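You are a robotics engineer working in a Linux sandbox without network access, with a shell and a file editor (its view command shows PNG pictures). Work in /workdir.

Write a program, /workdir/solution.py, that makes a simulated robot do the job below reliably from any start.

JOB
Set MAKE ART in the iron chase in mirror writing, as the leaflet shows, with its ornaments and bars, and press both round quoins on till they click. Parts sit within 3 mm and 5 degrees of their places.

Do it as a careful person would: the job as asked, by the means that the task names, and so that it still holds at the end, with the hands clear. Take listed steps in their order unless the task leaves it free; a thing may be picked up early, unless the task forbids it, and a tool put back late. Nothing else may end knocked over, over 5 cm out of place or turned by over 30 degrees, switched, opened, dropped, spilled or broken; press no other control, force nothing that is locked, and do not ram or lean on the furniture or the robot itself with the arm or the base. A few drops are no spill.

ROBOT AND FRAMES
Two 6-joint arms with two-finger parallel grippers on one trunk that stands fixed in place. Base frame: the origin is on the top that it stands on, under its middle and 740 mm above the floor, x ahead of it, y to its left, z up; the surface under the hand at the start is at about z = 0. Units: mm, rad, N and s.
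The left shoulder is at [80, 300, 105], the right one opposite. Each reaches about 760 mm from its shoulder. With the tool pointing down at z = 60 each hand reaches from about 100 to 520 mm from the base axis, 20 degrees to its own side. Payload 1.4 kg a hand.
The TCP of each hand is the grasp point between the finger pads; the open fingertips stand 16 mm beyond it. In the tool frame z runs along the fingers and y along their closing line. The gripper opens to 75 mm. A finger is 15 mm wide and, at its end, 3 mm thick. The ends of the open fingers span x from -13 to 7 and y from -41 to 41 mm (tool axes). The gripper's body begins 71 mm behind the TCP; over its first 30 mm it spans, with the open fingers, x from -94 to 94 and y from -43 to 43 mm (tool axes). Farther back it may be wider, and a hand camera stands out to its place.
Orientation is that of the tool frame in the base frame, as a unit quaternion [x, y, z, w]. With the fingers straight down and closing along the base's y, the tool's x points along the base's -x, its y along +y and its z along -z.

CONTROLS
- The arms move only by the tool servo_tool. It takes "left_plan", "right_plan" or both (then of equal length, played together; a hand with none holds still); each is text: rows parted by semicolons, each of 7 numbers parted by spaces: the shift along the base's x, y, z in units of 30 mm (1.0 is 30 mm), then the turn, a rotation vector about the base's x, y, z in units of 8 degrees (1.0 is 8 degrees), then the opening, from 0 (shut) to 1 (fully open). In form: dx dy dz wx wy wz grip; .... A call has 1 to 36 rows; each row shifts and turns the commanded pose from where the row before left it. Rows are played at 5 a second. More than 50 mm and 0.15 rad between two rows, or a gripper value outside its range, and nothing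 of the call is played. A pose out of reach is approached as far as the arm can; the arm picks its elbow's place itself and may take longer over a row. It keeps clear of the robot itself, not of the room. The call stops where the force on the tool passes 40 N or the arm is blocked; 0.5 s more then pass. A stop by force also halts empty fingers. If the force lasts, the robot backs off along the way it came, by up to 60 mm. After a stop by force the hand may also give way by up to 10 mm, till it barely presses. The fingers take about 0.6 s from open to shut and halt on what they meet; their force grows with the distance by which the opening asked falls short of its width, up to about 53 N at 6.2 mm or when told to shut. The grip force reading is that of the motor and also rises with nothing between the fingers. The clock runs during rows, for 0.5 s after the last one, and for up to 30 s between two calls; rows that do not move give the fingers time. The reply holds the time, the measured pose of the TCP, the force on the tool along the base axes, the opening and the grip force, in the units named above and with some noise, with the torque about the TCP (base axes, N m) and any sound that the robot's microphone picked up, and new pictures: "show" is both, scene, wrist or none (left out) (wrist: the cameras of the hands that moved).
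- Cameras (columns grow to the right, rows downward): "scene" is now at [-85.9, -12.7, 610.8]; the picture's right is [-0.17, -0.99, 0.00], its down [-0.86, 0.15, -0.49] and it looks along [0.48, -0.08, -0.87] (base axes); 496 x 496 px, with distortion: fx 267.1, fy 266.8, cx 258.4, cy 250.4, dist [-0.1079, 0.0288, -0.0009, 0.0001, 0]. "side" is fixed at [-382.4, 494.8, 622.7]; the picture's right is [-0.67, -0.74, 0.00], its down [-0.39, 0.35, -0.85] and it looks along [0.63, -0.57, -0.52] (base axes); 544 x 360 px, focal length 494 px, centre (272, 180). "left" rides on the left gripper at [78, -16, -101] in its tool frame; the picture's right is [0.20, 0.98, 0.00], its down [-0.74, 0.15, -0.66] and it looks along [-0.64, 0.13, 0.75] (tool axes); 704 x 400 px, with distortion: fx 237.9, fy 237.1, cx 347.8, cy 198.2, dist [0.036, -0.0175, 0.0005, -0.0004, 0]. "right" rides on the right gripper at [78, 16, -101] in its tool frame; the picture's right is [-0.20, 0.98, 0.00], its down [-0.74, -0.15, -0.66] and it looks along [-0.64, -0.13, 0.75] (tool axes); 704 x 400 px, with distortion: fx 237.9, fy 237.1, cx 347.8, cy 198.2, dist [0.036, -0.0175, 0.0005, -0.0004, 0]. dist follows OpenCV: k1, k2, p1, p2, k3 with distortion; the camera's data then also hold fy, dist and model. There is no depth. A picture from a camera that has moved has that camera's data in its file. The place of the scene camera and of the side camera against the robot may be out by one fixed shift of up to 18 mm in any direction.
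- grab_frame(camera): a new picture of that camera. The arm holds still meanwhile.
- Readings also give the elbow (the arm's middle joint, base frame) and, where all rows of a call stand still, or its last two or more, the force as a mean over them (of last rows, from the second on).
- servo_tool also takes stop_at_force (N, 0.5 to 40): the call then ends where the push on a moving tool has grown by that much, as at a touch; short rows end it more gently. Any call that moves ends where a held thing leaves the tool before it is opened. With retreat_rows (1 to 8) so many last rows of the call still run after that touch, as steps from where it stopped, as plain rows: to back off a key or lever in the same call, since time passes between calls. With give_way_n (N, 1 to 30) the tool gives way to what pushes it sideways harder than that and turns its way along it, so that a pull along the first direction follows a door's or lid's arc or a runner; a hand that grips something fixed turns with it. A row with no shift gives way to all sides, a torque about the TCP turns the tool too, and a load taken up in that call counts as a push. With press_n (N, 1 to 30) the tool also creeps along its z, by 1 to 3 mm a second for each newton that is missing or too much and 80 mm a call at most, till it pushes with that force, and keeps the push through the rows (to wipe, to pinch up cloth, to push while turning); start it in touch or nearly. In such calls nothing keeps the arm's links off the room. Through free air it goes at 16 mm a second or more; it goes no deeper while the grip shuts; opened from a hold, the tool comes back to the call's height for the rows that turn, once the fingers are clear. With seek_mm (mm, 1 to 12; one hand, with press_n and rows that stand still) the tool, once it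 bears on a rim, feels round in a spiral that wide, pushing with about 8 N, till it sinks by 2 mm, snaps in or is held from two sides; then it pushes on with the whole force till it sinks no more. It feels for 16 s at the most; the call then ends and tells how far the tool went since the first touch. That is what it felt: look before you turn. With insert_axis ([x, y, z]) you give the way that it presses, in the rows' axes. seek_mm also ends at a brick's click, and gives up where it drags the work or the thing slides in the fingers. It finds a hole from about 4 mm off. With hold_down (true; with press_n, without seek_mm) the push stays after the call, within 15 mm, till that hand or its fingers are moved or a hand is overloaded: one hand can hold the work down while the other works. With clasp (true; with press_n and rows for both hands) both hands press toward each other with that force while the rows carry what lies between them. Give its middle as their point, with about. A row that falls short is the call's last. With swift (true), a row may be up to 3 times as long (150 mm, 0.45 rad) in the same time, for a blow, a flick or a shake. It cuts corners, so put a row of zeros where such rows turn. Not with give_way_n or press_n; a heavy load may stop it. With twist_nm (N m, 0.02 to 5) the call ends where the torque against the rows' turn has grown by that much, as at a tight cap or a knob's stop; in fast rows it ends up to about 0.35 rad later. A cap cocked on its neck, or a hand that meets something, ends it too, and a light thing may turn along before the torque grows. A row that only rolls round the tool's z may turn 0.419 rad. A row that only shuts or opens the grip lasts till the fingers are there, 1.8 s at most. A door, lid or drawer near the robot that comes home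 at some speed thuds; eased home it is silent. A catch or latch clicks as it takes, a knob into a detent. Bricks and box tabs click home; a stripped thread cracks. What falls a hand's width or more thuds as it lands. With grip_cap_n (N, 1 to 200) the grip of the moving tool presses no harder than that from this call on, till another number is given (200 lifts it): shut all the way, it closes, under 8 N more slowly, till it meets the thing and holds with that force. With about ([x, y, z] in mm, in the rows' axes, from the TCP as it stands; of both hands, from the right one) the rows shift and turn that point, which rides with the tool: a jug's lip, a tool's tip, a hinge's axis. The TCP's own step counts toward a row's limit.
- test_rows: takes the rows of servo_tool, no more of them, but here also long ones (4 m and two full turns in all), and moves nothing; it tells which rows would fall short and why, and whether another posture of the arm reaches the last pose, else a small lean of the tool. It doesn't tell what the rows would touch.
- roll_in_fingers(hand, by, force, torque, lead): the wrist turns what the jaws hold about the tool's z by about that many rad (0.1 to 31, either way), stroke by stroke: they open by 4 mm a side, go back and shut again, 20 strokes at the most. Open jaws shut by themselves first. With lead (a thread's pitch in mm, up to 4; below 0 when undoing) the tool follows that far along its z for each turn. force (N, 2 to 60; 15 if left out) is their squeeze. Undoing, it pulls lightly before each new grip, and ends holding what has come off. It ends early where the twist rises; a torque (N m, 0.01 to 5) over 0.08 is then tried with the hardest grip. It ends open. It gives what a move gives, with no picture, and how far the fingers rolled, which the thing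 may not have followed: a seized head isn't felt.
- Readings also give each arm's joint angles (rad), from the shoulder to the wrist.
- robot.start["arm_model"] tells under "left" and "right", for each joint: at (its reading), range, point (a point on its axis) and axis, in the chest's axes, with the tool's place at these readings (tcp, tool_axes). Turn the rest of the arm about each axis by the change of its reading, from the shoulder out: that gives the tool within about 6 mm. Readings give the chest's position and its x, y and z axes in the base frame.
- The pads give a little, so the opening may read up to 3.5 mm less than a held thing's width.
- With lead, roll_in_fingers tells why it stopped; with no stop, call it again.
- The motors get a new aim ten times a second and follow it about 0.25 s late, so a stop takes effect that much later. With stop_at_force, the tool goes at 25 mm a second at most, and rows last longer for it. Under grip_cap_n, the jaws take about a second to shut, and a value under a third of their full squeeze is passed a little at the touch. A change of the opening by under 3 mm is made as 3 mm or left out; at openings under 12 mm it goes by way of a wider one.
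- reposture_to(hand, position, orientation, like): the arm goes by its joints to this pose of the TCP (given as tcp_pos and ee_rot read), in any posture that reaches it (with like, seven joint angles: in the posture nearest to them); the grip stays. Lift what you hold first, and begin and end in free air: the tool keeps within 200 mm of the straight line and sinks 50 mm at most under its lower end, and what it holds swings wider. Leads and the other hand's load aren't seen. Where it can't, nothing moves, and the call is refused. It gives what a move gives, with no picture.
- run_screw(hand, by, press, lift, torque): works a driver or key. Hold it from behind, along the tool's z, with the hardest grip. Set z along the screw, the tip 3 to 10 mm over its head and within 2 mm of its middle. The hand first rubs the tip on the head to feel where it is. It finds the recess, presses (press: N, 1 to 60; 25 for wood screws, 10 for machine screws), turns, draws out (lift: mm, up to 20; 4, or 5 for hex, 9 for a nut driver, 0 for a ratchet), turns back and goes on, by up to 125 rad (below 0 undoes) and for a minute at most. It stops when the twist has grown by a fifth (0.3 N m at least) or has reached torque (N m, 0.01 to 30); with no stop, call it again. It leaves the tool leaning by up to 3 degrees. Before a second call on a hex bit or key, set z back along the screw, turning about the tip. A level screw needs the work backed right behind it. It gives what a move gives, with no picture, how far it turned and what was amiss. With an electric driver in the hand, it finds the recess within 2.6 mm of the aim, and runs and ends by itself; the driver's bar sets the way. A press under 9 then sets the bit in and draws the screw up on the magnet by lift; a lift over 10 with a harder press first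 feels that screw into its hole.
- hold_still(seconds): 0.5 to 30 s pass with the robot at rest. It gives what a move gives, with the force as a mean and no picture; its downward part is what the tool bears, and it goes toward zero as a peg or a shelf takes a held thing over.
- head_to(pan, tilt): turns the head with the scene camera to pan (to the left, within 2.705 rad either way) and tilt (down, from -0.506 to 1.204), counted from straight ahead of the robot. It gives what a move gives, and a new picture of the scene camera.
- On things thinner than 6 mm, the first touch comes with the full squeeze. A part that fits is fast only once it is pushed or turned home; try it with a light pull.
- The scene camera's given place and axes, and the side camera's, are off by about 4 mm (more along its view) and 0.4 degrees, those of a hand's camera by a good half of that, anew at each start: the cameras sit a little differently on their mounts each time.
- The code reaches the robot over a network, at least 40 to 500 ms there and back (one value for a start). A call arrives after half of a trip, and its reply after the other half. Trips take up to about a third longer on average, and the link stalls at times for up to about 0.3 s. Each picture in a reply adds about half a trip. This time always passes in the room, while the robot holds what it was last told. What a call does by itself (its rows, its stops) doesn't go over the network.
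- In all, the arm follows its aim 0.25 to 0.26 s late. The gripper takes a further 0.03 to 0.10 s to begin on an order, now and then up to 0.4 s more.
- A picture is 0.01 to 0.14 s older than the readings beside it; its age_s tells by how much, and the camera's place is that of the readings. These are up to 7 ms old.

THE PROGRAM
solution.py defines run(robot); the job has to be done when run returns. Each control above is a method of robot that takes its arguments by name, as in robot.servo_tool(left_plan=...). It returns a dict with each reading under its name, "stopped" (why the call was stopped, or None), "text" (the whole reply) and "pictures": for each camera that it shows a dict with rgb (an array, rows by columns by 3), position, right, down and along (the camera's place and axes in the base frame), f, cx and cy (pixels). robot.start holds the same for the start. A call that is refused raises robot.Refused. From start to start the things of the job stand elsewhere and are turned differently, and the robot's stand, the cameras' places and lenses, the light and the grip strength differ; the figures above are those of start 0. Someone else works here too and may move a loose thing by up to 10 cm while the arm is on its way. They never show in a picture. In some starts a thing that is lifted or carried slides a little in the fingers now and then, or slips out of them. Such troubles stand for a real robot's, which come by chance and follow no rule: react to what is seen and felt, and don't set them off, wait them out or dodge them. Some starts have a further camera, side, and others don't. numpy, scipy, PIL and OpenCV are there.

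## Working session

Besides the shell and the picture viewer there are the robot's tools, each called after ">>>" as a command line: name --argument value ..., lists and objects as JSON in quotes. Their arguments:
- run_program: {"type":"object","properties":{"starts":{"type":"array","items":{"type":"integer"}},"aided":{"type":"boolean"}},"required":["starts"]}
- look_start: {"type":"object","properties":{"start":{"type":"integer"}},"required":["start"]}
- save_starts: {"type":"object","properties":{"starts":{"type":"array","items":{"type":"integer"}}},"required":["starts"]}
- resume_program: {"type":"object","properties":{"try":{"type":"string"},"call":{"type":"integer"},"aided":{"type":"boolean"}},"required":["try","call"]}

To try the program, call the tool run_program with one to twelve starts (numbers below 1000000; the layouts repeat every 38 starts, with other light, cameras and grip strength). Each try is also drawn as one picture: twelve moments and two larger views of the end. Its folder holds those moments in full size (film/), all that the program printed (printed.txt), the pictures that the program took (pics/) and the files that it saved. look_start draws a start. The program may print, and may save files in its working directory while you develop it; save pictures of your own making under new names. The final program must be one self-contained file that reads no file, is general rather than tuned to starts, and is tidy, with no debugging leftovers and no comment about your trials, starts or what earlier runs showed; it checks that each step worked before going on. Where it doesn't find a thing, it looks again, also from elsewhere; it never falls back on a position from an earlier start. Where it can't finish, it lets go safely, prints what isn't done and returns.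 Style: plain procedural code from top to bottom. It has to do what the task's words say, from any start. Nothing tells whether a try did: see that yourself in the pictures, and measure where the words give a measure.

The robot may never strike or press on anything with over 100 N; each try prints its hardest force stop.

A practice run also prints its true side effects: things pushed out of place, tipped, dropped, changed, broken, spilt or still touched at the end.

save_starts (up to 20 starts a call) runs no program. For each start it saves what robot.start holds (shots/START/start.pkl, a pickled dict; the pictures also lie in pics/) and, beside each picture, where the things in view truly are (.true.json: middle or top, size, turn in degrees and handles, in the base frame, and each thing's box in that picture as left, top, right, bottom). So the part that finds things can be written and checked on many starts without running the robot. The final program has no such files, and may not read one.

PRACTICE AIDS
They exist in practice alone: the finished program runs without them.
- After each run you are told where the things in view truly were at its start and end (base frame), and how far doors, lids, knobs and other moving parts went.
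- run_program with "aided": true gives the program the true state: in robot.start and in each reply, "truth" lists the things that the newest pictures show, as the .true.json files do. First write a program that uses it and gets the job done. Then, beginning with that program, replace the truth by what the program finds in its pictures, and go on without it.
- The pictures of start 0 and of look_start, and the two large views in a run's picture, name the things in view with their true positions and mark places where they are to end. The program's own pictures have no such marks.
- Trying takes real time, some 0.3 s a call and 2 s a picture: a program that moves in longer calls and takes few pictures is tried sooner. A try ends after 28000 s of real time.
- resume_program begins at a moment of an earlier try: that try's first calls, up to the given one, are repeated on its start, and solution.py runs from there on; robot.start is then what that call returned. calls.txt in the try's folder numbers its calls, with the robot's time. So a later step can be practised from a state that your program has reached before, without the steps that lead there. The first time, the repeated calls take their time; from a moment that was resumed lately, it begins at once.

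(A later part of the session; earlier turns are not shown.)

```bash
cd /workdir && cat src/50_move.py src/80_plan.py
```

```text
# ---------------------------------------------------------------- moving an arm

def read_joints(hand, reply):
    return ik(hand, frame(Rotation.from_quat(reply[hand + '_ee_rot']).as_matrix(), reply[hand + '_tcp_pos']))


def new_arm(hand, reply):
    """q is the joints' reading, aim their command, and play what the links lag behind the reading. troubles are
    postures in which a step went wrong, and levels are points of the table as this arm has measured them."""
    q, first = read_joints(hand, reply), 6 * HANDS.index(hand)
    return Record(hand=hand, slots=slice(first, first + 6), q=q, aim=q.copy(), play=np.zeros(6),
                  mount=frame(rot(MOUNT[hand][0]), MOUNT[hand][1]), opening=reply[hand + '_opening'],
                  asked=75., load=None, troubles=[], levels=[], parked=False, rest=.6 * np.sign(BASE[hand][1]))


def true_joints(job, arm):
    return arm.q + job.belief[arm.slots] + arm.play


def tool_pose(job, arm):
    return fk(arm.hand, true_joints(job, arm))


def lose(job, part, pose, why='lost sight of the %s'):
    """Forgets a part that may not be where it was thought to be, and notes where to look for it."""
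    job.parts = [other for other in job.parts if other is not part]
    job.lost_at = pose[:3, 3] * (1, 1, 0)
    job.lost_kinds.add(part.kind)
    for arm in job.arms.values():
        if arm.load is part:
            arm.load = None
    raise Setback(why % part.kind)


def rows_for(hand, a, b):
    step = twist_between(fk(hand, a), fk(hand, b))
    return int(max(np.linalg.norm(step[:3]) / 38, np.linalg.norm(step[3:]) / .125)) + 1


def rows_through(arm, commands):
    """The plan that takes the arm's command through these joint angles, one row for each."""
    poses = [fk(arm.hand, q) for q in [arm.aim, *commands]]
    rows = [np.r_[(b[:3, 3] - a[:3, 3]) / 30, np.degrees(turn_of(b[:3, :3] @ a[:3, :3].T)) / 8, arm.asked / 75]
            for a, b in zip(poses, poses[1:])]
    return {arm.hand + '_plan': '; '.join(' '.join('%.5f' % value for value in row) for row in rows)}


def playable(job, arm, commands):
    """How many of these joint commands the robot would play before the arm came too near to its own body."""
    places = np.array([fk(arm.hand, q)[:3, 3] for q in commands])
    if np.abs(np.subtract(commands, arm.aim)).max() == 0 or distances(places, robot_boxes()).min() > 170:
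        return len(commands)
    short = re.search(r'fall short: row (\d+)', job.robot.test_rows(**rows_through(arm, commands))['text'])
    return int(short[1]) - 1 if short else len(commands)


def send(job, arm, commands, still=2, **options):
    """Plays one row for each of the joint commands, then rows that stand still, and takes the readings."""
    stops = [arm.aim] + [np.clip(q, JOINT_LOW, JOINT_HIGH) for q in commands]
    commands = [q for a, b in zip(stops, stops[1:]) for q in np.linspace(a, b, rows_for(arm.hand, a, b) + 1)[1:]]
    commands += [stops[-1]] * still
    while commands:
        batch, commands = commands[:36], commands[36:]
        count = playable(job, arm, batch)
        barred, batch = count < len(batch), batch[:count] or [arm.aim]
        reply = job.robot.servo_tool(**rows_through(arm, batch), **options)
        q = read_joints(arm.hand, reply)
        arm.play = np.clip(arm.play - q + arm.q, -BACKLASH, BACKLASH)
        arm.q, arm.opening, arm.parked = q, reply[arm.hand + '_opening'], False
        arm.aim, cut_short = q if reply['stopped'] else batch[-1], 'out of reach' in reply['text']
        if cut_short:   # the robot's command stays where the arm got to
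            arm.aim = q + np.clip(arm.aim - q, *friction(arm, q))
        trace('send', job, arm, reply)  #D
        if barred: trace('say', job, 'BARRED', count)  #D
        job.clicked |= re.search('heard:.*(snap|click)', reply['text']) is not None
        reply['stopped'] = reply['stopped'] or barred or cut_short
        if reply['stopped']:
            break
    if arm.load is not None and arm.asked == 0:
        if reply['stopped'] and still > 1:
            send(job, arm, [], still=1)
        if arm.opening < arm.load.width - 7:
            job.fallen = arm.load.kind
            lose(job, arm.load, tool_pose(job, arm), 'the %s slipped out of the fingers')
    return reply


def friction(arm, q):
    return FRICTION + PER_REACH * np.linalg.norm(fk(arm.hand, q)[:2, 3] - BASE[arm.hand][:2])


def follow(job, arm, path, ease_off=True):
    """Takes the arm through true joint angles, with commands that make up for friction and backlash.
    ease_off first takes back what the command lies beyond something that the hand has met."""
    here, play, lead, commands = true_joints(job, arm), arm.play, arm.aim - arm.q, []
    if ease_off:
        lead = np.clip(lead, *1.5 * friction(arm, here))
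    for q in path:
        step, (back, forth) = q - here, friction(arm, q)
        moving = np.abs(step) > (.0008, .001, .0015, .0015, .002, .003)
        needed = np.where(step > 0, np.maximum(forth, lead - step / 2), np.minimum(back, lead - step / 2))
        lead, play = np.where(moving, needed, lead), np.where(moving, -np.sign(step) * BACKLASH, play)
        if not commands:
            commands.append(here - job.belief[arm.slots] - play + lead)
        here = np.where(moving, q, here)
        commands.append(here - job.belief[arm.slots] - play + lead)
    return send(job, arm, commands)


def runs_free(arm):
    """Notes that the hand touches nothing, so that the command can't lie much beyond the friction."""
    lead, band = arm.aim - arm.q, friction(arm, arm.q)
    arm.aim = arm.q + np.clip(.8 * lead + .2 * np.clip(lead, *band), *2.5 * band)


def slacken(job, arm):
    """Puts the command of each joint in the middle of its friction, where the joint holds best."""
    send(job, arm, [arm.q + friction(arm, arm.q).mean(0)])


def straight(hand, start, goal, step):
    """Joint angles along the straight line between two poses of the tool, so many mm apart."""
    way, turn = goal[:3, 3] - start[:3, 3], turn_of(goal[:3, :3] @ start[:3, :3].T)
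    count = int(max(np.linalg.norm(way) / step, np.linalg.norm(turn) / .06)) + 1
    return list(ik(hand, np.array([frame(rot(turn * share) @ start[:3, :3], start[:3, 3] + way * share)
                                   for share in np.linspace(0, 1, count + 1)[1:]])))


def glide(job, arm, goal, step=8., ease_off=True):
    return follow(job, arm, straight(arm.hand, tool_pose(job, arm), goal, step), ease_off)


def fine_joints(hand, q, goal, slack=0.):
    """Joint angles that give the fingertips their place and turn in goal while base and elbow stay as in q, and
    the shoulder too if that leaves the height within slack. The hand tilts a little, but as friction holds those
    joints fast, the move ends more exactly than one of all joints."""
    for which in (WRIST, WRIST + SHOULDER):
        found = q.copy()
        for _ in range(4):
            pose, origins, axes = chain(hand, found)
            tip = apply(pose, TIP)
            off = np.r_[turn_of(goal[:3, :3] @ pose[:3, :3].T)[2], apply(goal, TIP) - tip]
            slopes = np.c_[axes[:, 2], np.cross(axes, tip - origins)][which, :len(which)]
            found[which] += np.clip(np.linalg.solve(slopes.T, off[:len(which)]), -.2, .2)
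        if abs(off[3]) < slack:
            break
    return found


def above(arm, goal, up):
    """The pose so far over the goal from which a fine move gets there without a tilt."""
    return fk(arm.hand, fine_joints(arm.hand, ik(arm.hand, goal), raised(goal, up)))


def creep(job, arm, goal, which=SHOULDER + WRIST, slack=0., ease_off=True):
    """Makes a fine move, or only the share that some joints have in it."""
    here = true_joints(job, arm)
    there = np.where(np.isin(range(6), which), fine_joints(arm.hand, here, goal, slack), here)
    rows = int(np.linalg.norm((fk(arm.hand, there) - fk(arm.hand, here))[:3, 3]) / 4) + 1
    return follow(job, arm, np.linspace(here, there, rows + 1)[1:], ease_off)


def miss(job, arm, goal):
    """How far the fingertips are from a pose, sideways and upward. A turn counts as it shows 50 mm away."""
    pose = tool_pose(job, arm)
    off, turn = apply(pose, TIP) - apply(goal, TIP), turn_of(pose[:3, :3] @ goal[:3, :3].T)
    return max(np.linalg.norm(off[:2]), 50 * abs(turn[2])), off[2]


def settle(job, arm, goal, within, slack=2.5):
    """Moves the tool to a pose and corrects it by the readings. Tells whether it got there or met something."""
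    for attempt in range(6):
        aside, over = miss(job, arm, goal)
        fine = fine_joints(arm.hand, true_joints(job, arm), goal, slack)
        near = np.linalg.norm(twist_between(goal, fk(arm.hand, fine))[3:]) < .03 + .008 * attempt
        trace('settle', job, arm, attempt, aside, over, near)  #D
        if near and aside < within + .3 * attempt and abs(over) < slack + .2 * attempt:
            return True
        if attempt == 5 or attempt > 0 and over > slack + (6.5 if attempt == 1 else 2.5):
            trace('say', job, 'BLOCKED' if attempt < 5 else 'UNSETTLED', aside, over)  #D
            return aside < within + 3 and abs(over) < slack + 2.5
        if near:
            reply = creep(job, arm, goal, slack=slack, ease_off=attempt == 0)
        else:
            reply = glide(job, arm, goal, ease_off=attempt == 0)
        if reply['stopped']:
            return False


def lead_for(hand, q, point, force):
    """How far the commands must lie beyond the joints for a point of the tool to push with a force."""
    pose, origins, axes = chain(hand, q)
    return np.cross(axes, apply(pose, point) - origins) @ force / STIFFNESS


def bear(job, arm, point, force):
    """Pushes with a point of the tool with a force, given along the base's axes, and eases off again."""
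    lead = lead_for(arm.hand, true_joints(job, arm), point, force)
    ramp = list(np.linspace(0, 1, int(np.linalg.norm(force) / 3) + 4)[1:])
    rest = arm.q + np.clip(arm.aim - arm.q, *friction(arm, arm.q))
    if send(job, arm, [rest + share * lead for share in ramp + [1] * 4 + ramp[::-2]] + [arm.q])['stopped']:
        send(job, arm, np.linspace(arm.aim, arm.q, 5)[1:])


def set_opening(job, arm, opening):
    arm.asked = float(np.clip(opening, 0, 75))
    return send(job, arm, [], still=4)


def balls_of(arm):
    balls = hand_balls(arm.hand, max(arm.opening, arm.asked))
    return balls if arm.load is None else np.vstack([balls, part_balls(arm.load.kind, arm.load.in_hand)])


def swing(hand, start, goal, balls):
    """Poses from start to goal, even in the joints and in the height of the hand's lowest point."""
    q0, q1 = ik(hand, start), ik(hand, goal)
    coarse = [fk(hand, q) for q in np.linspace(q0, q1, 7)]
    need = max(max(np.linalg.norm(d[:3]) / 30, np.linalg.norm(d[3:]) / .115)
               for d in map(twist_between, coarse, coarse[1:]))
    count = int(6 * need) + 1
    heights = np.linspace(lowest(start, balls), lowest(goal, balls), count + 1)
    poses = [fk(hand, q) for q in np.linspace(q0, q1, count + 1)]
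    return [raised(T, height - lowest(T, balls)) for T, height in zip(poses, heights)][1:]


def drawn_in(hand, pose, balls, radius, height):
    """The pose pulled toward the arm's foot, with the hand's lowest point at a height."""
    wrist = apply(pose, WRIST_AT) - BASE[hand]
    inward = wrist[:2] * min(0, radius / np.linalg.norm(wrist[:2]) - 1)
    return shift(*inward, height - lowest(pose, balls)) @ pose


def folded(arm, yaw, height=35., lean=.2):
    return tool(BASE[arm.hand] + rot([0, 0, yaw]) @ (185, 0, height), yaw, lean)


def find_route(job, arm, goal, beyond=()):
    """Joint angles that take the hand over the things on the table and round the tall ones, or None.
    The robot must allow them, and the joint angles beyond as well."""
    start, balls = tool_pose(job, arm), balls_of(arm)
    berths = [(boxes, min(wanted, clearance([start, goal], balls, boxes) - 1))
              for boxes, wanted in [(obstacles(job, arm), 8), (job.tins, 8)] + [([b], 28) for b in job.furniture]]
    wrist_berth = min(22, wrist_room(job, arm.hand, [start, goal]).min() - 1)
    routes = [[]] + [[drawn_in(arm.hand, T, balls, radius, height) for T in ends]
                     for height in (45, 80, 130) for radius in (600, 380, 320, 260, 200)
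                     for ends in ([start], [goal], [start, goal])]
    routes += [[folded(arm, ik(arm.hand, T)[0], *high) for T in (start, goal)] for high in ((120, .5), (260, 1.1))]
    best, found = -.7, None
    for route in routes:
        stops = [start] + route + [goal]
        poses = [T for a, b in zip(stops, stops[1:]) for T in swing(arm.hand, a, b, balls)]
        if not reachable(job, arm, poses, .01).all():
            continue
        spare = min((clearance(poses, balls, boxes) - berth) / max(berth, 8) for boxes, berth in berths)
        spare = min(spare, (wrist_room(job, arm.hand, poses).min() - wrist_berth) / 22)
        if spare > best:
            joints = list(ik(arm.hand, np.array(poses)))
            some = joints[::-1 - len(joints) // 28][::-1]
            count = playable(job, arm, np.array(some + list(beyond)) - job.belief[arm.slots])
            if count == len(some) + len(beyond):
                best, found = spare, joints
            if best >= 0 or len(some) - 1 <= count < len(some) + len(beyond):
                break
    trace('travel', job, arm, best, [round(berth) for _, berth in berths], route)  #D
    return found


def travel(job, arm, goal):
    """Takes the hand to a pose by a clear route. Tells whether it got there."""
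    joints = find_route(job, arm, goal)
    if joints is None:
        return False
    joints = [true_joints(job, arm)] + joints
    eased = [np.mean(joints[:2], 0)] + joints[1:-1] + [np.mean(joints[-2:], 0), joints[-1]]
    arrived = not follow(job, arm, eased)['stopped'] and np.abs(miss(job, arm, goal)).max() < 15
    if arrived:
        runs_free(arm)
    return arrived


def rise(job, arm, height=40.):
    """Lifts the hand straight up till its lowest point is at that height, at first by a fine move."""
    for short in (2, 6):
        here, pose = true_joints(job, arm), tool_pose(job, arm)
        lift = height - lowest(pose, balls_of(arm))
        if lift > short:
            far = lift > 18 and reachable(job, arm, [raised(pose, lift)], .01)[0]
            first = fine_joints(arm.hand, here, raised(pose, 15 if far else lift))
            rest = straight(arm.hand, fk(arm.hand, first), raised(pose, lift), 10) if far else []
            if follow(job, arm, list(np.linspace(here, first, 4)[1:]) + rest)['stopped']:
                outward = rot([0, 0, here[0]]) @ (4 * short, 0, 0)
                glide(job, arm, shift(*outward) @ raised(pose, lift))


def park(job, arm):
    """Folds an arm away to its own side."""
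    if arm.parked:
        return
    rise(job, arm)
    side, balls = np.sign(BASE[arm.hand][1]), balls_of(arm)
    for need in (45, 20):
        for yaw in side * np.array([.6, .9, .3, 1.2, 1.5, 0]):
            goal = folded(arm, yaw)
< truncated lines 305-333 >
...GLYPHS else 2
    for yaw, lean, side in product(np.arange(count) * 2 * np.pi / count, np.radians(leans), np.radians(sides)):
        length, width = SIZE[kind][:2] if abs(np.cos(yaw)) > .5 else SIZE[kind][1::-1]
        places = (0, -22, 22, -34, 34, -46, 46) if length > 50 else (0,)
        if kind in GLYPHS and abs(lean) > .5:
            places = (0, np.sign(lean) * (8 - length / 2), np.sign(lean) * (4 - length / 2))
        for along in places:
            pose = flat(0, 0, yaw) @ tool((along, 0, 0), 0, lean, side) @ shift(1.5, 0, -8)
            pose = raised(pose, TIP_HEIGHT.get(kind, 7.) - apply(pose, SHUT)[:, 2].min())
            pose = raised(pose, max(0, 2.5 - apply(pose, finger_points(width + 14))[:, 2].min()) if side else 0)
            cost = (lean / .3) ** 2 * (1 if lean > 0 else 2) + (3.5 * along / length) ** 2 + (side / .1) ** 2
            grips.append(Record(pose=pose, width=width, cost=cost))
    return grips


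def scant_grips(kind):
    """Ways to hold a part that others close in: a bar by its very end, a block by what stands above the bars."""
    moves = [shift(-12, 0, 0), shift(12, 0, 0)] if kind in LENGTHWISE else [shift(0, 0, 8.5)]
    grips = [Record(pose=move @ grip.pose, width=grip.width, cost=grip.cost + 3)
             for move in moves for grip in grips_for(kind)]
    return [grip for grip in grips if abs(grip.pose[0, 3]) < SIZE[kind][0] / 2 - 5]


def toppled_grips(kind, lie, leans):
    """Ways to hold a part that lies so, with the hand tilted by a first angle where it takes the part and by a
    second where it lays it down. laid is the part's pose then; only grips that turn it toward upright count."""
    grips, count = [], 16 if kind == 'quoin' and lie[2, 2] < -.7 else 4
    for yaw, (first, second) in product(np.arange(count) * 2 * np.pi / count, np.radians(leans)):
        laid = lie if first == second else grounded(kind, rot([0, first - second, 0]) @ rot([0, 0, -yaw]) @ lie[:3, :3])
        pose = inv(lie) @ tool(middle_of(kind, lie), yaw, first) @ shift(1.5, 0, -8)
        for T in (lie, laid):
            pose = inv(T) @ raised(T @ pose, max(0, 3.5 - apply(T @ pose, SHUT)[:, 2].min()))
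        cost = (first / .5) ** 2 if first == second else 5 * (np.pi / 2 - abs(first - second)) + (first < 0)
        if first == second or laid[2, 2] > lie[2, 2] + .5:
            grips.append(Record(pose=pose, width=SIZE[kind][np.abs(pose[:3, 1]).argmax()], laid=laid,
                                cost=cost + middle_of(kind, laid)[2] / 10))
    return grips


def turns_of(kind):
    """The turns about the upright that leave a part as it was."""
    count = 16 if kind == 'quoin' else 2 if kind in HALF_TURN_ALIKE else 1
    return [flat(0, 0, 2 * np.pi * k / count) for k in range(count)]


def strain(job, arm, poses):
    """A cost for working at each pose: nothing with room in all joints and all round and far from earlier
    trouble, and infinite out of reach."""
    poses, offsets = np.array(poses), job.belief[arm.slots]
    joints, hovering = ik(arm.hand, poses), raised(poses, HOVER)
    room = np.minimum(joint_room(joints - offsets), joint_room(ik(arm.hand, hovering) - offsets))
    hovering[:, :2, 3] += 16 * np.c_[np.cos(joints[:, 0]), np.sin(joints[:, 0])]
    leeway, foot = np.minimum(room, joint_room(ik(arm.hand, hovering) - offsets)), foot_room(arm.hand, poses)
    wrist = wrist_room(job, arm.hand, poses)
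    cost = sum(weight * np.maximum(0, 1 - share) ** 2
               for weight, share in ((3, leeway / .3), (10, foot / 18), (10, wrist / 40)))
    for q in arm.troubles:
        apart = ((joints - q) ** 2).sum(1)
        cost += 6 * np.exp(-apart / .06) + 6 * np.exp(-apart / .0002)
    return np.where((room > .05) & (foot > -20) & (wrist > 8), cost, np.inf)


def can_work_at(job, arm, goal, force=3., stir=6.):
    """Whether the hand has a route to a pose, and the robot lets it stir there and bear down with a force."""
    q = ik(arm.hand, goal)
    around = [ik(arm.hand, shift(*(stir * np.array(way))) @ goal)
              for way in ((1, 0, -.8), (0, 1, -.8), (-1, 0, -.8), (0, -1, -.8))]
    pressing = q + lead_for(arm.hand, q, (0, 0, 0), (0, 0, -force))
    if find_route(job, arm, raised(goal, HOVER), [q, *around, pressing]) is None:
        trace('say', job, 'CANNOT work at', arm.hand, goal[:3, 3], q)  #D
        arm.troubles.append(q)
        return False
    return True


def room_on_way_down(pose, balls, boxes):
    return clearance([raised(pose, up) for up in (0, 6, 14, HOVER)], balls, boxes)


def opening_for(job, arm, part, grip, pose):
    """The widest useful opening with which the hand gets down to a part at that pose, or None."""
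    goal = pose @ grip.pose
    boxes = obstacles(job, arm, goal[:3, 3], part)
    for extra, need in ((20, 6), (14, 4), (9, 2), (6, 1)):
        balls = hand_balls(arm.hand, grip.width + extra)
        if lowest(goal, balls[balls[:, 3] > 0]) > 6 and room_on_way_down(goal, balls, boxes) > need:
            return grip.width + extra
    return None


def drop_for(job, arm, part, in_hand, width, seat):
    """Where to set a part down, short of its seat, so that it and the fingers have room. Gives seat and room."""
    goal = job.chase @ seat @ inv(in_hand)
    boxes, hand = obstacles(job, arm, goal[:3, 3], part), hand_balls(arm.hand, width + 3)
    if part.kind == 'quoin':
        return seat, room_on_way_down(goal, hand, boxes)
    balls = np.vstack([hand, part_balls(part.kind, in_hand)])
    boxes = [b for b in boxes if clearance([goal], balls, [b]) < 25]
    gaps = [(9.5, 11, 12.5) if axis == LENGTHWISE.get(part.kind) else (4, 5.5, 7, 8.5, 10, 12, 15) for axis in (0, 1)]
    offsets = np.array([(-x, -y, 0) for x in gaps[0] for y in gaps[1]])
    points = apply(goal, balls[:, :3]) + (offsets @ job.chase[:3, :3].T)[:, None]
    rooms = np.minimum(*[(distances(points + (0, 0, up), boxes) - balls[:, 3]).min(1) for up in (0, 9)])
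    best = np.argmax(np.minimum(rooms, 4.5) + offsets.sum(1) / 10)
    return shift(*offsets[best]) @ seat, rooms[best]


def ways_to_pick(job, part, grips):
    """Those of the grips with which the arms can take a part from where it lies, cheapest first."""
    ways, pose = [], pose_of(job, part)
    for arm in job.arms.values():
        for number, cost in enumerate(strain(job, arm, [pose @ grip.pose for grip in grips])):
            grip = grips[number]
            opening = opening_for(job, arm, part, grip, pose) if cost < np.inf else None
            if opening:
                ways.append(Record(arm=arm, grip=grip, number=number, opening=opening, seat=None, spot=None,
                                   cost=cost + grip.cost + (20 - opening + grip.width) ** 2 / 60
                                   + .3 * (arm.hand != job.hand)))
    return sorted(ways, key=lambda way: way.cost)


def ways_to_set(job, part, seat):
    """The grips with which the arms can set a part in its seat, cheapest first."""
    ways, grips, rooms = [], grips_for(part.kind), {}
    for arm in job.arms.values():
        for turn in turns_of(part.kind):
            for number, cost in enumerate(strain(job, arm, [job.chase @ seat @ turn @ grip.pose for grip in grips])):
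                grip = grips[number]
                key = arm.hand, np.rint(100 * turn @ grip.pose).astype(int).tobytes()
                if cost < np.inf and key not in rooms:
                    rooms[key] = drop_for(job, arm, part, inv(grip.pose), grip.width, seat @ turn)[1]
                if cost < np.inf and rooms[key] > 1:
                    ways.append(Record(arm=arm, grip=grip, number=number, seat=seat @ turn,
                                       cost=cost + max(0, 3 - rooms[key])))
    return sorted(ways, key=lambda way: way.cost + way.grip.cost)


def free_spots(job, part, lie):
    """Poses on the table with room round them for a part that lies so."""
    clear = cv2.erode(table_top(job).astype(np.uint8), np.ones((15, 15), np.uint8)) > 0
    points = GROUND[::3, ::3][(clear & job.bare)[::3, ::3]]
    points = points[(points[:, 0] > 100) & (points[:, 0] < 500) & (np.abs(points[:, 1]) < 480)]
    spots = np.array([flat(x, y, yaw) for x, y, _ in points for yaw in np.arange(12) * np.pi / 6]).reshape(-1, 4, 4)
    along = np.array([(k * (SIZE[part.kind][0] - 14) / 4, 0, 5, 1) for k in range(-2, 3)])
    points = np.einsum('pij,nj->pni', spots, along)[..., :3]
    return spots[distances(points, obstacles(job, without=part) + job.tins).min(1) > 48] @ lie


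def roomy(job, arm, part, goal, width):
    """Whether the hand has ample room to lay a part down at a pose of the tool, and to open there."""
    balls = np.vstack([hand_balls(arm.hand, width + extra) for extra in (0, 20)])
    boxes = obstacles(job, arm, goal[:3, 3], part)
    return lowest(goal, balls[balls[:, 3] > 0]) > 6 and room_on_way_down(goal, balls, boxes) > 8


def plan_relay(job, part, picks, sets, lie=np.eye(4)):
    """The cheapest way to lay a part on the table so that a second grip takes it further, or None."""
    spots = free_spots(job, part, lie)
    if not (len(spots) and picks and sets):
        return None
    picks, sets = picks[:16], sets[:16]
    first = np.array([way.cost + strain(job, way.arm, spots @ way.grip.pose) for way in picks])
    second = np.array([way.cost + way.grip.cost + strain(job, way.arm, spots @ way.grip.pose) for way in sets])
    carried = sum(np.linalg.norm(spots[:, :2, 3] - T[:2, 3], axis=1) for T in (pose_of(job, part), job.chase))
    costs = first.min(0) + second.min(0) + carried / 500
    for k in np.argsort(costs)[:min(200, np.isfinite(costs).sum())]:
        ways = picks[first[:, k].argmin()], sets[second[:, k].argmin()]
        if all(roomy(job, way.arm, part, spots[k] @ way.grip.pose, way.grip.width) for way in ways):
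            return Record(**dict(vars(ways[0]), spot=spots[k], cost=costs[k] + 2.5))
    return None


def plan_righting(job, part):
    """The cheapest way to give a toppled part a quarter turn toward upright, or else to lay it where it can get one."""
    grips = toppled_grips(part.kind, lie_of(part), QUARTER_TURNS)
    plans = [plan_relay(job, part, [way], [way], way.grip.laid) for way in ways_to_pick(job, part, grips)[:4]]
    plans = list(filter(None, plans))
    if not plans or min(plan.cost for plan in plans) > 12 and not part.relayed:
        picks = ways_to_pick(job, part, toppled_grips(part.kind, lie_of(part), np.c_[LEANS, LEANS]))
        turning = [Record(arm=arm, grip=grip, cost=3.) for grip in grips for arm in job.arms.values()]
        plans.append(plan_relay(job, part, picks, turning, lie_of(part)))
    return min(filter(None, plans), key=lambda plan: plan.cost, default=None)


def plan_for(job, part, seat):
    """The cheapest way to get a part to its seat, with one grip or by way of the table, or None.
    Grips that tilt far or sideways serve only to fetch a part that no other grip reaches."""
    if toppled(part):
        return plan_righting(job, part)
    picks, sets = ways_to_pick(job, part, grips_for(part.kind)), ways_to_set(job, part, seat)
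    unlike = sets[::len(turns_of(part.kind))]
    if not picks:
        picks = ways_to_pick(job, part, grips_for(part.kind, (0, 16, 32, 40, 48), (0, -9, 9, -17, 17)))
        return plan_relay(job, part, picks, unlike)
    taking = {(way.arm.hand, way.number): way for way in picks}
    plans = [Record(**dict(vars(pick), seat=way.seat, cost=pick.cost + way.cost))
             for way in sets for pick in [taking.get((way.arm.hand, way.number))] if pick]
    if not plans or min(plan.cost for plan in plans) > 3.5 and not part.relayed:
        plans.append(plan_relay(job, part, picks, unlike))
    return min(filter(None, plans), key=lambda plan: plan.cost, default=None)


def plan_removal(job, number):
    """If a part lies loose in the chase or was set after the one for this place, it may be in the way.
    Gives the last part that can be taken out then, with a plan for that; or None."""
    seated = sorted((part for part in job.parts if part.place in range(QUOIN_PLACES[0])), key=lambda part: -part.place)
    strays = [part for part in loose_parts(job) if in_chase(job, part.pose[:3, 3]) and not toppled(part)]
    for part in strays + (seated if seated and seated[0].place > number else []):
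        picks = ways_to_pick(job, part, grips_for(part.kind) + scant_grips(part.kind))
        plan = plan_relay(job, part, picks, picks)
        if plan is not None:
            return part, plan
    return None


def pushing_poses(part, axis):
    """Costs and poses of the shut fingers against a part, for a push along the chase's x (0) or y (1)."""
    way, size = np.eye(3)[axis], np.array(SIZE[part.kind], float)
    own = int(abs(part.seat[axis, 1]) > .7)
    inward = np.sign(part.seat[axis, own]) * np.eye(3)[own]
    top, broad, options = FLOOR + size[2], size[1 - own], []
    for yaw, cost in ((90, 0), (-90, 0), (180, .5), (120, 1), (-120, 1), (150, 1.5), (-150, 1.5), (65, 2), (-65, 2)):
        for lean in (0, .15, .3, .45, -.2):
            for side in (0, .15, -.15, .3, -.3):
                pose = tool((0, 0, 0), axis * np.pi / 2 + np.radians(yaw), lean, side)
                pose = raised(pose, top - 11 - apply(pose, SHUT)[:, 2].min())
                points = apply(pose, SHUT)
                front = (points @ way)[points[:, 2] < top + .5].max()
                tip = points[points[:, 2] < top - 8]
                if front - (tip @ way).max() > 3.5:
                    continue
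                touch = tip.mean(0) * (1 - way) * (1, 1, 0) + front * way
                for along in (0, 17, -17, 27, -27) if broad > 50 else (0, 3, -3, 6, -6):
                    face = apply(part.seat, np.eye(3)[1 - own] * along - inward * size[own] / 2) * (1, 1, 0)
                    options.append((cost + (lean / .25) ** 2 + (side / .15) ** 2 + 5 * abs(along) / broad,
                                    shift(*(face - touch)) @ pose))
    return options


def plan_push(job, part, axis, gap):
    """An arm, a pose of its fingers against a part, and how far behind that they can come down; or None."""
    way, options, ranked = np.eye(3)[axis], pushing_poses(part, axis), []
    for arm in job.arms.values():
        costs = sum(strain(job, arm, [job.chase @ shift(*(way * by)) @ pose for _, pose in options])
                    for by in (-5, gap + 6))
        around = hand_balls(arm.hand, 0), obstacles(job, arm, pose_of(job, part)[:3, 3], part)
        ranked += [(cost + more / 2 + 1.5 * (arm.hand != job.hand), arm, pose, around)
                   for (cost, pose), more in zip(options, costs) if more < np.inf]
    for back, need in ((5, 2.5), (3.5, 1.2), (2.5, .3)):
        for _, arm, pose, around in sorted(ranked, key=lambda option: option[0]):
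            if clearance([job.chase @ shift(*(way * gap)) @ pose], *around) > .4 * need and \
                    room_on_way_down(job.chase @ shift(*(way * -back)) @ pose, *around) > need:
                return arm, pose, back
    return None
```

```bash
cd /workdir && cat src/85_work.py src/87_quoin.py src/88_fallen.py
```

```text
# ---------------------------------------------------------------- picking, placing and pushing

def seat_of(number):
    return flat(*PLACES[number][1:], FLOOR)


def go_over(job, arm, goal, height=HOVER):
    """Takes the hand over a pose. A bar is carried higher than other parts, as its free end may dip."""
    more = 22 * (arm.load is not None and arm.load.kind in LENGTHWISE)
    ups = [up for up in (more, more / 2) if reachable(job, arm, [raised(goal, height + up)])[0]]
    rise(job, arm, 40 + more)
    if not travel(job, arm, raised(goal, height + max(ups, default=0))):
        arm.troubles.append(ik(arm.hand, goal))
        raise Setback('the %s hand did not get through' % arm.hand)


def let_go(job, arm, opening):
    """Opens the fingers, which also ends a push, and lifts the hand off."""
    part, arm.load = arm.load, None
    part.held = False
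    set_opening(job, arm, opening)
    rise(job, arm, 38)


def loosen(job, part):
    """Counts a part as loose, even if it lies in the chase."""
    part.pose, part.seat, part.place, part.pushes = pose_of(job, part), None, None, []
    part.done = part.astray = False


def pick(job, part, plan):
    """Grips a part, lifts it and measures how it sits between the fingers."""
    arm, grip = use(job, plan.arm.hand), plan.grip
    loosen(job, part)
    arm.troubles.append(ik(arm.hand, part.pose @ grip.pose))
    rise(job, arm)
    set_opening(job, arm, plan.opening)
    go_over(job, arm, part.pose @ grip.pose)
    for within in (4., 2., 2.):
        before = part.pose
        view = look(job, arm)
        if not see_loose(job, view, part, within):
            lose(job, part, before)
        if part.pose[:3, 2] @ before[:3, 2] < 0:
            raise Setback('the %s lies the other way round' % part.kind)
        if part.kind == 'quoin':
            part.pose = part.pose @ flat(0, 0, yaw_of(inv(part.pose) @ before))
        goal = part.pose @ grip.pose
        if miss(job, arm, goal)[0] < 8:
            break
        settle(job, arm, raised(goal, HOVER), 3., 5.)
    if part.kind in GLYPHS and not toppled(part) and not in_chase(job, part.pose[:3, 3]):
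        arm.levels.append(part.pose[:3, 3])
    note_parts(job, view, part)
    if not any(other is part for other in job.parts):
        raise Setback('the %s was misread' % part.kind)
    if room_on_way_down(goal, balls_of(arm), obstacles(job, arm, goal[:3, 3], part)) < -1:
        raise Setback('something lies beside the %s' % part.kind)
    if settle(job, arm, above(arm, goal, 20), 1.5, 4.) or miss(job, arm, goal)[0] < 4:
        settle(job, arm, goal, 1.5)
    if np.abs(miss(job, arm, goal)).max() > 5:
        job.lost_at = part.pose[:3, 3]
        raise Setback('the fingers met something beside the %s' % part.kind)
    off = twist_between(goal, tool_pose(job, arm)) * (1, 0, 1, 0, 1, 0)
    part.in_hand, part.width = inv(nudged(grip.pose, off)), grip.width
    set_opening(job, arm, 0)
    if abs(arm.opening + 1.5 - grip.width) > 3.5:
        set_opening(job, arm, plan.opening)
        lose(job, part, part.pose, 'the fingers did not close on the %s')
    arm.load, part.held, arm.troubles = part, True, arm.troubles[:-1]
    rise(job, arm)
    see_held(look(job, arm), part)


def lay_down(job, arm, spot):
    """Lays what the hand holds on the table."""
    part, spot = arm.load, raised(spot, level_at(job, arm, spot[:3, 3]))
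    go_over(job, arm, spot @ inv(part.in_hand))
    view = look(job, arm)
    see_held(view, part)
    note_parts(job, view)
    goal = spot @ inv(part.in_hand)
    if clearance([goal], balls_of(arm), obstacles(job, arm)) < 1:
        arm.troubles.append(ik(arm.hand, goal))
        raise Setback('something lies where the %s was to go' % part.kind)
    settle(job, arm, above(arm, goal, 12), 3., 4.)
    creep(job, arm, raised(goal, -5))
    slacken(job, arm)
    before, part.relayed = part.pose, True
    part.pose = at_rest(part.kind, tool_pose(job, arm) @ part.in_hand)
    let_go(job, arm, part.width + 16)
    if before[2, 2] < .7 < part.pose[2, 2]:
        lose(job, part, part.pose, 'the %s was righted and has to be read anew')


def put_aside(job, arm):
    """Lays what the hand holds on the nearest free spot of the table."""
    part, spots = arm.load, free_spots(job, arm.load, lie_of(arm.load))
    if len(spots):
        goals = spots @ inv(part.in_hand)
        costs = strain(job, arm, goals) + np.linalg.norm(goals[:, :3, 3] - tool_pose(job, arm)[:3, 3], axis=1) / 200
        for k in np.argsort(costs)[:min(200, np.isfinite(costs).sum())]:
            if roomy(job, arm, part, goals[k], part.width):
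                return lay_down(job, arm, spots[k])
    raise GiveUp('there is no room to lay the %s down' % part.kind)


def aim_at(job, arm, seat):
    """Looks at the chase and at what the hand holds. Gives the tool's pose with the part at that seat."""
    view = look(job, arm)
    keep_chase(job, view)
    see_held(view, arm.load)
    return job.chase @ seat @ inv(arm.load.in_hand)


def held_off(job, arm, seat):
    """Looks how far the held part is from a seat, along the chase's axes."""
    aim_at(job, arm, seat)
    off = (inv(job.chase) @ tool_pose(job, arm) @ arm.load.in_hand - seat)[:3, 3]
    trace('say', job, 'held off', arm.load.kind, off)  #D
    return off


def set_in(job, arm, seat):
    """Lowers a block or bar into the chase short of its seat, and slides it there as far as the fingers allow.
    A bar is not slid lengthwise, as its far end may be high enough to ride onto the wall."""
    part = arm.load
    drop, _ = drop_for(job, arm, part, part.in_hand, part.width, seat)
    go_over(job, arm, job.chase @ drop @ inv(part.in_hand))
    for _ in range(3):
        settle(job, arm, above(arm, aim_at(job, arm, drop), 25), 3., 4.)
        goal = aim_at(job, arm, drop)
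        down = settle(job, arm, above(arm, goal, 25), 1., 5.) and settle(job, arm, above(arm, goal, 1), 2., 2.)
        if down and (part.kind in GLYPHS or held_off(job, arm, drop)[2] < 6):   # a bar can swivel onto a pin
            break
        rise(job, arm)
    else:
        arm.troubles.append(ik(arm.hand, goal))
        raise Setback('the %s does not go down into the chase' % part.kind)
    short = (seat - drop)[:3, 3] * (np.arange(3) != LENGTHWISE.get(part.kind))
    balls, boxes = hand_balls(arm.hand, part.width + 3), obstacles(job, arm, goal[:3, 3])
    for way in np.array([(1, 1, 0), (1, 0, 0), (0, 1, 0), (0, 0, 0)]) * (short > 0):
        end = job.chase @ shift(*(way * (short + 2))) @ drop @ inv(part.in_hand)
        if clearance([end], balls, boxes) > .8:
            break
    for over, height in ((4, 1), (2, -3)) if way.any() else ((0, -3),):
        glide(job, arm, job.chase @ shift(*(way * (short + over) + (0, 0, height))) @ drop @ inv(part.in_hand), 4)
    trace('say', job, 'released', way, (inv(job.chase) @ tool_pose(job, arm) @ part.in_hand)[2] - (0, 0, 0, FLOOR))  #D
    part.seat = shift(*(way * short)) @ drop
    let_go(job, arm, part.width + 4)


def see_strayed(job, view, part):
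    """Looks for a part of the form that has been shoved well off its seat. Tells whether it was there."""
    seat = part.seat
    others = [pose_of(job, other) for other in job.parts if other.kind == part.kind and other is not part]
    for kind, pose, _ in sightings(view):
        taken = any(np.linalg.norm((other - pose)[:2, 3]) < 15 for other in others)
        if kind == part.kind and in_chase(job, pose[:3, 3]) and not taken:
            guesses = [levelled(inv(job.chase) @ pose, FLOOR) @ turn for turn in turns_of(kind)]
            part.seat = min(guesses, key=lambda guess: abs(yaw_of(inv(seat) @ guess)))
            if see_seated(job, view, part, 4.):
                return True
    part.seat = seat
    return False


def measure(job, part):
    """Measures a part in the chase. One that doesn't lie flat there is looked for anew."""
    arm, good_views = job.arms[job.hand], 0
    set_opening(job, arm, 75)
    for attempt, within in enumerate((2.5, 4., 6., 6.)):
        point = pose_of(job, part)[:3, 3]
        view = look_at(job, arm, point, height=70, turn=attempt - 2) if attempt or arm.parked else look(job, arm)
        if view is not None and see_chase(job, view):
            good_views += 1
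            if see_seated(job, view, part, within) or attempt > 1 and see_strayed(job, view, part):
                return
        chase_may_have_moved(job, 3.)
    if good_views:
        job.fallen = part.kind
        lose(job, part, pose_of(job, part))
    job.chase_lost = True
    raise Setback('lost sight of the chase')


def unseat(job, part):
    """Gives up a part's seat in the chase, so that it is picked up anew."""
    loosen(job, part)
    raise Setback('the %s is not in its place' % part.kind)


def push(job, part, axis, gap):
    """Pushes a part with the shut fingers along the chase's x (0) or y (1) till it bears.
    Tells whether there was room to try."""
    plan, way = plan_push(job, part, axis, gap), np.eye(3)[axis]
    if plan is None:
        return False
    arm, pose, back = plan
    behind = shift(*(way * -back)) @ pose
    rise(job, use(job, arm.hand))
    arm.asked = 0.
    arm.troubles.append(ik(arm.hand, job.chase @ behind))
    go_over(job, arm, job.chase @ behind, 26)
    keep_chase(job, look(job, arm))
    if settle(job, arm, above(arm, job.chase @ behind, 17), 1.2, 4.) and settle(job, arm, job.chase @ behind, 2.):
        glide(job, arm, job.chase @ shift(*(way * (gap + 2))) @ pose, 4)
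        bear(job, arm, TIP, 2.5 * job.chase[:3, axis])
        glide(job, arm, job.chase @ shift(*(way * (gap - 1 - back))) @ pose)
        part.seat, part.pushes = shift(*(way * gap)) @ part.seat, part.pushes + [axis]
        arm.troubles.pop()
    rise(job, arm, 38)
    chase_may_have_moved(job, 1.)
    return True


def push_anew(job, kind):
    """Counts the outer bar of a kind as not done, so that it is pushed against the type once more."""
    for bar in job.parts:
        if bar.place == max(number for number, place in enumerate(PLACES) if place[0] == kind):
            bar.done, bar.pushes = False, [LENGTHWISE[kind]]


def offset_of(part):
    """How far a part is short of its place along the chase's x and y, and how far it is turned."""
    seat = seat_of(part.place)
    skew = wrap(yaw_of(inv(seat) @ part.seat), 2 * np.pi / len(turns_of(part.kind)))
    return seat[:2, 3] - part.seat[:2, 3], 0. if part.kind == 'quoin' else skew


def tighten(job, part):
    """Pushes a part till it lies against its neighbours. A bar is pushed at least once each way, first lengthwise.
    Play that can't be pushed out is first left to the pushes on the parts that follow."""
    for attempt in range(8):
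        measure(job, part)
        gaps, skew = offset_of(part)
        trace('say', job, 'gaps', part.kind, gaps, np.degrees(skew))  #D
        play = gaps + abs(skew) * np.abs(part.seat[1::-1, :2]) @ SIZE[part.kind][:2] / 4
        urge = play + 3 * (abs(skew) > .06)
        if part.kind in LENGTHWISE:
            urge += [(axis not in part.pushes) * (30 if axis == LENGTHWISE[part.kind] else 3) for axis in (0, 1)]
        axes = [axis for axis in np.argsort(-urge) if urge[axis] > min(1.1 + .3 * attempt, 2.2) and attempt < 7]
        if not any(push(job, part, axis, max(0., gaps[axis])) for axis in axes):
            break
    closed_in = any(other.place is not None and other.place > part.place for other in job.parts)
    astray = play.max() > 6 or gaps.min() < -3 or abs(skew) > .15
    if astray and (part.astray or not closed_in):
        unseat(job, part)
    part.seat, part.done, part.astray = seat_of(part.place) if play.max() < 2.2 else part.seat, True, astray


# ---------------------------------------------------------------- locking the form

# Where a quoin is aimed, try by try: toward its bar and along it.
AIMS = ((0, 0), (0, 0), (-.9, 0), (.9, 0), (0, 1.3), (0, -1.3), (0, 0), (-1.6, 0), (1.4, 0), (-1, 1.8), (-1, -1.8),
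        (0, 0))
ENTRY = PIN_TOP - FLOOR   # how high over its seat a quoin meets the pin


def line_up(job, arm, over):
    """Holds a quoin so that a turn of the shoulder alone takes it to a pose in the chase."""
    settle(job, arm, above(arm, aim_at(job, arm, over), 9), 3., 3.)
    for _ in range(4):
        slacken(job, arm)
        goal = aim_at(job, arm, over)
        for turns in range(4):
            here = true_joints(job, arm)
            if turns == 3 or np.abs(fine_joints(arm.hand, here, goal) - here)[WRIST[:2]].max() < .003:
                break
            creep(job, arm, goal, WRIST, ease_off=False)
        if turns == 0:
            break
    return goal


def sight_error(job, arm, spot):
    """How far off the camera sees the held quoin, along the chase's axes. It judges the quoin's direction better than
    its distance, so the quoin is rested lightly on a spot of the wall, where its true height is known."""
    part = arm.load
    goal = job.chase @ spot @ inv(part.in_hand)
    room = room_on_way_down(raised(goal, 3), balls_of(arm), obstacles(job, arm, goal[:3, 3]))
    if room < 2 or strain(job, arm, [goal])[0] == np.inf or not can_work_at(job, arm, goal):
        return np.zeros(3)
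    go_over(job, arm, goal)
    goal = line_up(job, arm, spot)
    creep(job, arm, raised(goal, -7), SHOULDER)
    aim_at(job, arm, spot)
    hand = inv(job.chase) @ tool_pose(job, arm)
    height = apply(hand @ part.in_hand, circle(0, 0, 0, 8, 16)[:, :3])[:, 2].min() - WALL_TOP
    ray = hand[:3, :3] @ (arm.mount - part.in_hand)[:3, 3]
    trace('say', job, 'gauge', height, (hand @ part.in_hand - spot)[:3, 3], ray * height / ray[2])  #D
    return ray / ray[2] * np.clip(height, -3.5, 2)


def press_held(job, arm, seat):
    """Presses the held quoin down harder and harder while it is seen to be on its pin.
    Tells whether it is, and where it lies from its seat along the chase's axes."""
    for force, height in ((8, ENTRY - 2), (26, ENTRY - 4.5), (33, ENTRY - 4.5)):
        off = held_off(job, arm, seat)
        trace('say', job, 'quoin', force, off)  #D
        if not job.clicked and (off[2] > height or np.linalg.norm(off[:2]) > 4):
            return False, off
        if not job.clicked:
            bear(job, arm, arm.load.in_hand[:3, 3], (0, 0, -force))
        if job.clicked:
            break
    return True, off


def set_quoin(job, arm, seat):
    """Lowers a quoin, now here and now there, till it goes onto its pin, and presses it on."""
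    part, job.clicked, drift = arm.load, False, np.zeros(2)
    bar, to_bar = ('side bar', np.eye(2)) if seat[0, 3] < -50 else ('long bar', np.eye(2)[::-1])
    seems = shift(*sight_error(job, arm, shift(*(-20 * to_bar[0]), WALL_TOP - FLOOR) @ seat)) @ seat
    go_over(job, arm, job.chase @ seat @ inv(part.in_hand))
    for aim in AIMS @ to_bar:
        trace('say', job, 'peck', aim, drift)  #D
        goal = line_up(job, arm, shift(*(aim - drift), ENTRY) @ seems)
        creep(job, arm, raised(goal, -3), SHOULDER)
        if held_off(job, arm, seems)[2] < ENTRY + 2:   # else it rests on the bar, which a harder push would roll over
            creep(job, arm, raised(goal, -ENTRY - 3), SHOULDER)
        on_pin, off = press_held(job, arm, seems)
        if on_pin:
            let_go(job, arm, part.width + 10)
            part.seat, part.done = seat, job.clicked
            return
        if np.linalg.norm(off[:2] - aim) < 3.5:
            drift = np.clip(drift + .5 * (off[:2] - aim), -2, 2)
        creep(job, arm, raised(goal, 10), SHOULDER)
    push_anew(job, bar)
    arm.troubles.append(ik(arm.hand, goal))
    raise Setback('the quoin does not go onto its pin')


def press_quoin(job, part):
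    """Presses with the shut fingers on top of a quoin that hasn't clicked yet."""
    measure(job, part)
    if np.linalg.norm(offset_of(part)[0]) > 4:
        unseat(job, part)
    job.clicked, part.seat = False, seat_of(part.place)
    top = apply(job.chase @ part.seat, (0, 0, SIZE['quoin'][2]))
    ways = [(3 * lean ** 2 + .1 * (arm.hand != job.hand) + strain(job, arm, [pose])[0], arm, pose)
            for arm in job.arms.values() for lean in (0, .2, .4, -.2) for yaw in np.arange(12) * np.pi / 6
            for pose in [tool(top, yaw, lean) @ shift(-2, 0, -16)]]
    for _, arm, pose in sorted(ways, key=lambda way: way[0])[:20]:
        rise(job, use(job, arm.hand))
        arm.asked = 0.
        if can_work_at(job, arm, pose, 45):
            break
    over = inv(job.chase) @ pose
    arm.troubles.append(ik(arm.hand, pose))
    go_over(job, arm, pose, 20)
    keep_chase(job, look(job, arm))
    settle(job, arm, above(arm, job.chase @ over, 12), 1.5)
    creep(job, arm, job.chase @ raised(over, -4))
    for force in (33, 45):
        if not job.clicked:
            bear(job, arm, (2, 0, 16), (0, 0, -force))
    rise(job, arm)
    part.done = job.clicked
    if not part.done:
        raise Setback('the quoin does not click')


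# ---------------------------------------------------------------- a part that has fallen onto something

def colour_of(kind):
    return 'block' if kind in GLYPHS else kind


def stray_colour(job, view, kind):
    """For each pixel, the share of the picture round it that has a kind's colour where no known part would."""
    telling, glyphs = view.free.copy(), np.zeros_like(view.free)
    for part in job.parts:
        pose, (x, y, z) = inv(view.pose) @ pose_of(job, part), np.array(SIZE[part.kind]) * (.5, .5, 1) + 3
        hull = apply(pose, corners(x, y, z) + corners(x, y, -3))
        if colour_of(part.kind) == colour_of(kind) and hull[:, 2].min() > 20:
            cv2.fillConvexPoly(telling, cv2.convexHull(np.int32(pixels(view, hull) + .5)), 0)
            if part.done and part.kind in GLYPHS:
                shapes = [apply(pose, [(*p, GLYPH_TOP) for p in shape]) for shape in GLYPHS[part.kind]]
                cv2.fillPoly(glyphs, [np.int32(pixels(view, shape) + .5) for shape in shapes], 1)
    telling |= cv2.erode(glyphs, TOUCH, iterations=2) & view.free
    sort_colours(view)
    shown, tested = [cv2.GaussianBlur(np.float32(mask), (0, 0), 3 if kind in LENGTHWISE else 6)
                     for mask in (view.colours[colour_of(kind)] * telling, telling)]
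    return (shown + .006) / (tested + .02)


def read_fallen(views, kind, near, known):
    """The middle and turn of a block that shows its glyph about a point, at a height where two views agree; or None."""
    pairs = []
    for level in (0, FLOOR, WALL_TOP, FLOOR + SIZE['long bar'][2], FLOOR + GLYPH_TOP):
        reads = [read_block(view, np.r_[near[:2], level]) for view in views]
        pairs += combinations([pose for found, pose, merit in reads
                               if found == kind and merit > .75 and distances(middle_of(kind, pose), known) > 5], 2)
    apart = [np.linalg.norm((a - b)[:2, 3]) for a, b in pairs]
    if not pairs or min(apart) > 4:
        return None
    a, b = pairs[np.argmin(apart)]
    return middle_of(kind, (a + b) / 2), yaw_of(a)


def find_fallen(job, arm, kind, near):
    """Looks from several sides for a part that lies on or against something near a point.
    Gives its middle and the turn of its length, or None."""
    steps = np.arange(-135, 136, 3.)
    grid = np.stack(np.meshgrid(steps + near[0], steps + near[1], np.arange(6, 52, 3.), indexing='ij'), -1)
    shares, views = [], []
    for turn in (-1.3, 0, 1.3):
        view = look_at(job, arm, near * (1, 1, 0), height=110, turn=turn, ahead=.5)
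        if view is not None:
            see_chase(job, view)
            uv = pixels(view, apply(inv(view.pose), grid)).reshape(len(steps), -1, 2)
            shares.append(sample(stray_colour(job, view, kind), uv).reshape(grid.shape[:3]))
            views.append(view)
    trace('fallen', job, kind, near, [(view, None) for view in views])  #D
    if len(views) < 2:
        return None
    known = chase_boxes(job.chase)[:4] + [part_box(part.kind, pose_of(job, part)) for part in job.parts]
    room = distances(grid, known)
    excess = (np.mean(shares, 0) - .5) * (room > 2) * (distances(grid, job.furniture) > 20)
    blobs, count = label(excess > 0)
    blobs = [blob for blob in (blobs == k for k in range(1, count + 1)) if 40 < blob.sum() and room[blob].min() < 8]
    if not blobs:
        return None
    blob = max(blobs, key=lambda blob: excess[blob].sum())
    points, weights = grid[blob], excess[blob] ** 2
    middle, axes = np.average(points, 0, weights), np.linalg.eigh(np.cov(points[:, :2].T, aweights=weights))[1]
    trace('say', job, 'FALLEN', kind, middle, blob.sum(), excess[blob].max(), room[blob].min())  #D
    return kind in GLYPHS and read_fallen(views, kind, middle, known) or (middle, np.arctan2(*axes[::-1, 1]))


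def rough_grip(job, arm, kind, middle, turn):
    """An opening and a pose in which the fingers can close on a middle, as low as other things let them; or None."""
    opening, count = (40, 2) if kind in LENGTHWISE else (75 if kind in GLYPHS else 55, 12)
    balls = np.vstack([hand_balls(arm.hand, width) for width in np.linspace(10, opening, 6)])
    boxes, ways = obstacles(job, arm, middle), []
    for yaw, lean in product(turn + np.arange(count) * 2 * np.pi / count, (0, .25, .5, -.25)):
        pose = tool(middle, yaw, lean) @ shift(1.5, 0, -8)
        for up in range(-4, 19, 2):
            if lowest(raised(pose, up), balls) > 7 and clearance([raised(pose, up - 2.5)], balls, boxes) > 2.5:
                cost = up / 2 + (lean / .3) ** 2 + 2 * abs(np.sin(2 * (yaw - turn)))
                ways.append((cost + strain(job, arm, [raised(pose, up)])[0], raised(pose, up)))
                break
    for cost, goal in sorted(ways, key=lambda way: way[0])[:8]:
        if cost < np.inf and can_work_at(job, arm, goal, 1):
            return opening, goal
    return None


def fish_out(job, kind, near):
    """Takes hold of a part that has fallen near a point, if it lies on or against something.
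    How it lies there can't be measured, so the fingers open wide and close on its middle."""
    for _ in range(4):
        arm = job.arms[job.hand]
        set_opening(job, arm, 75)
        found = find_fallen(job, arm, kind, near)
        if found is None:
            return
        near, grip = found[0], rough_grip(job, arm, kind, *found)
        if grip is None:
            use(job, other_hand(arm.hand))
            continue
        (opening, goal), job.unsure = grip, True
        trace('say', job, 'ROUGH', goal[:3, 3], np.degrees(yaw_of(goal @ frame(DOWN))))  #D
        set_opening(job, arm, opening)
        go_over(job, arm, goal, 45)
        if settle(job, arm, above(arm, goal, 25), 2., 4.) and settle(job, arm, goal, 2.5):
            set_opening(job, arm, 0)
            if arm.opening > 8:
                part = new_part(kind, flat(*near[:2], yaw_of(goal @ frame(DOWN)), near[2] - .7 * SIZE[kind][2]))
                part.in_hand, part.width, part.held = inv(goal) @ part.pose, arm.opening + 1.5, True
                arm.load, job.parts = part, job.parts + [part]
                return rise(job, arm, 55)
        arm.troubles.append(ik(arm.hand, goal))
        rise(job, arm, 60)
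```

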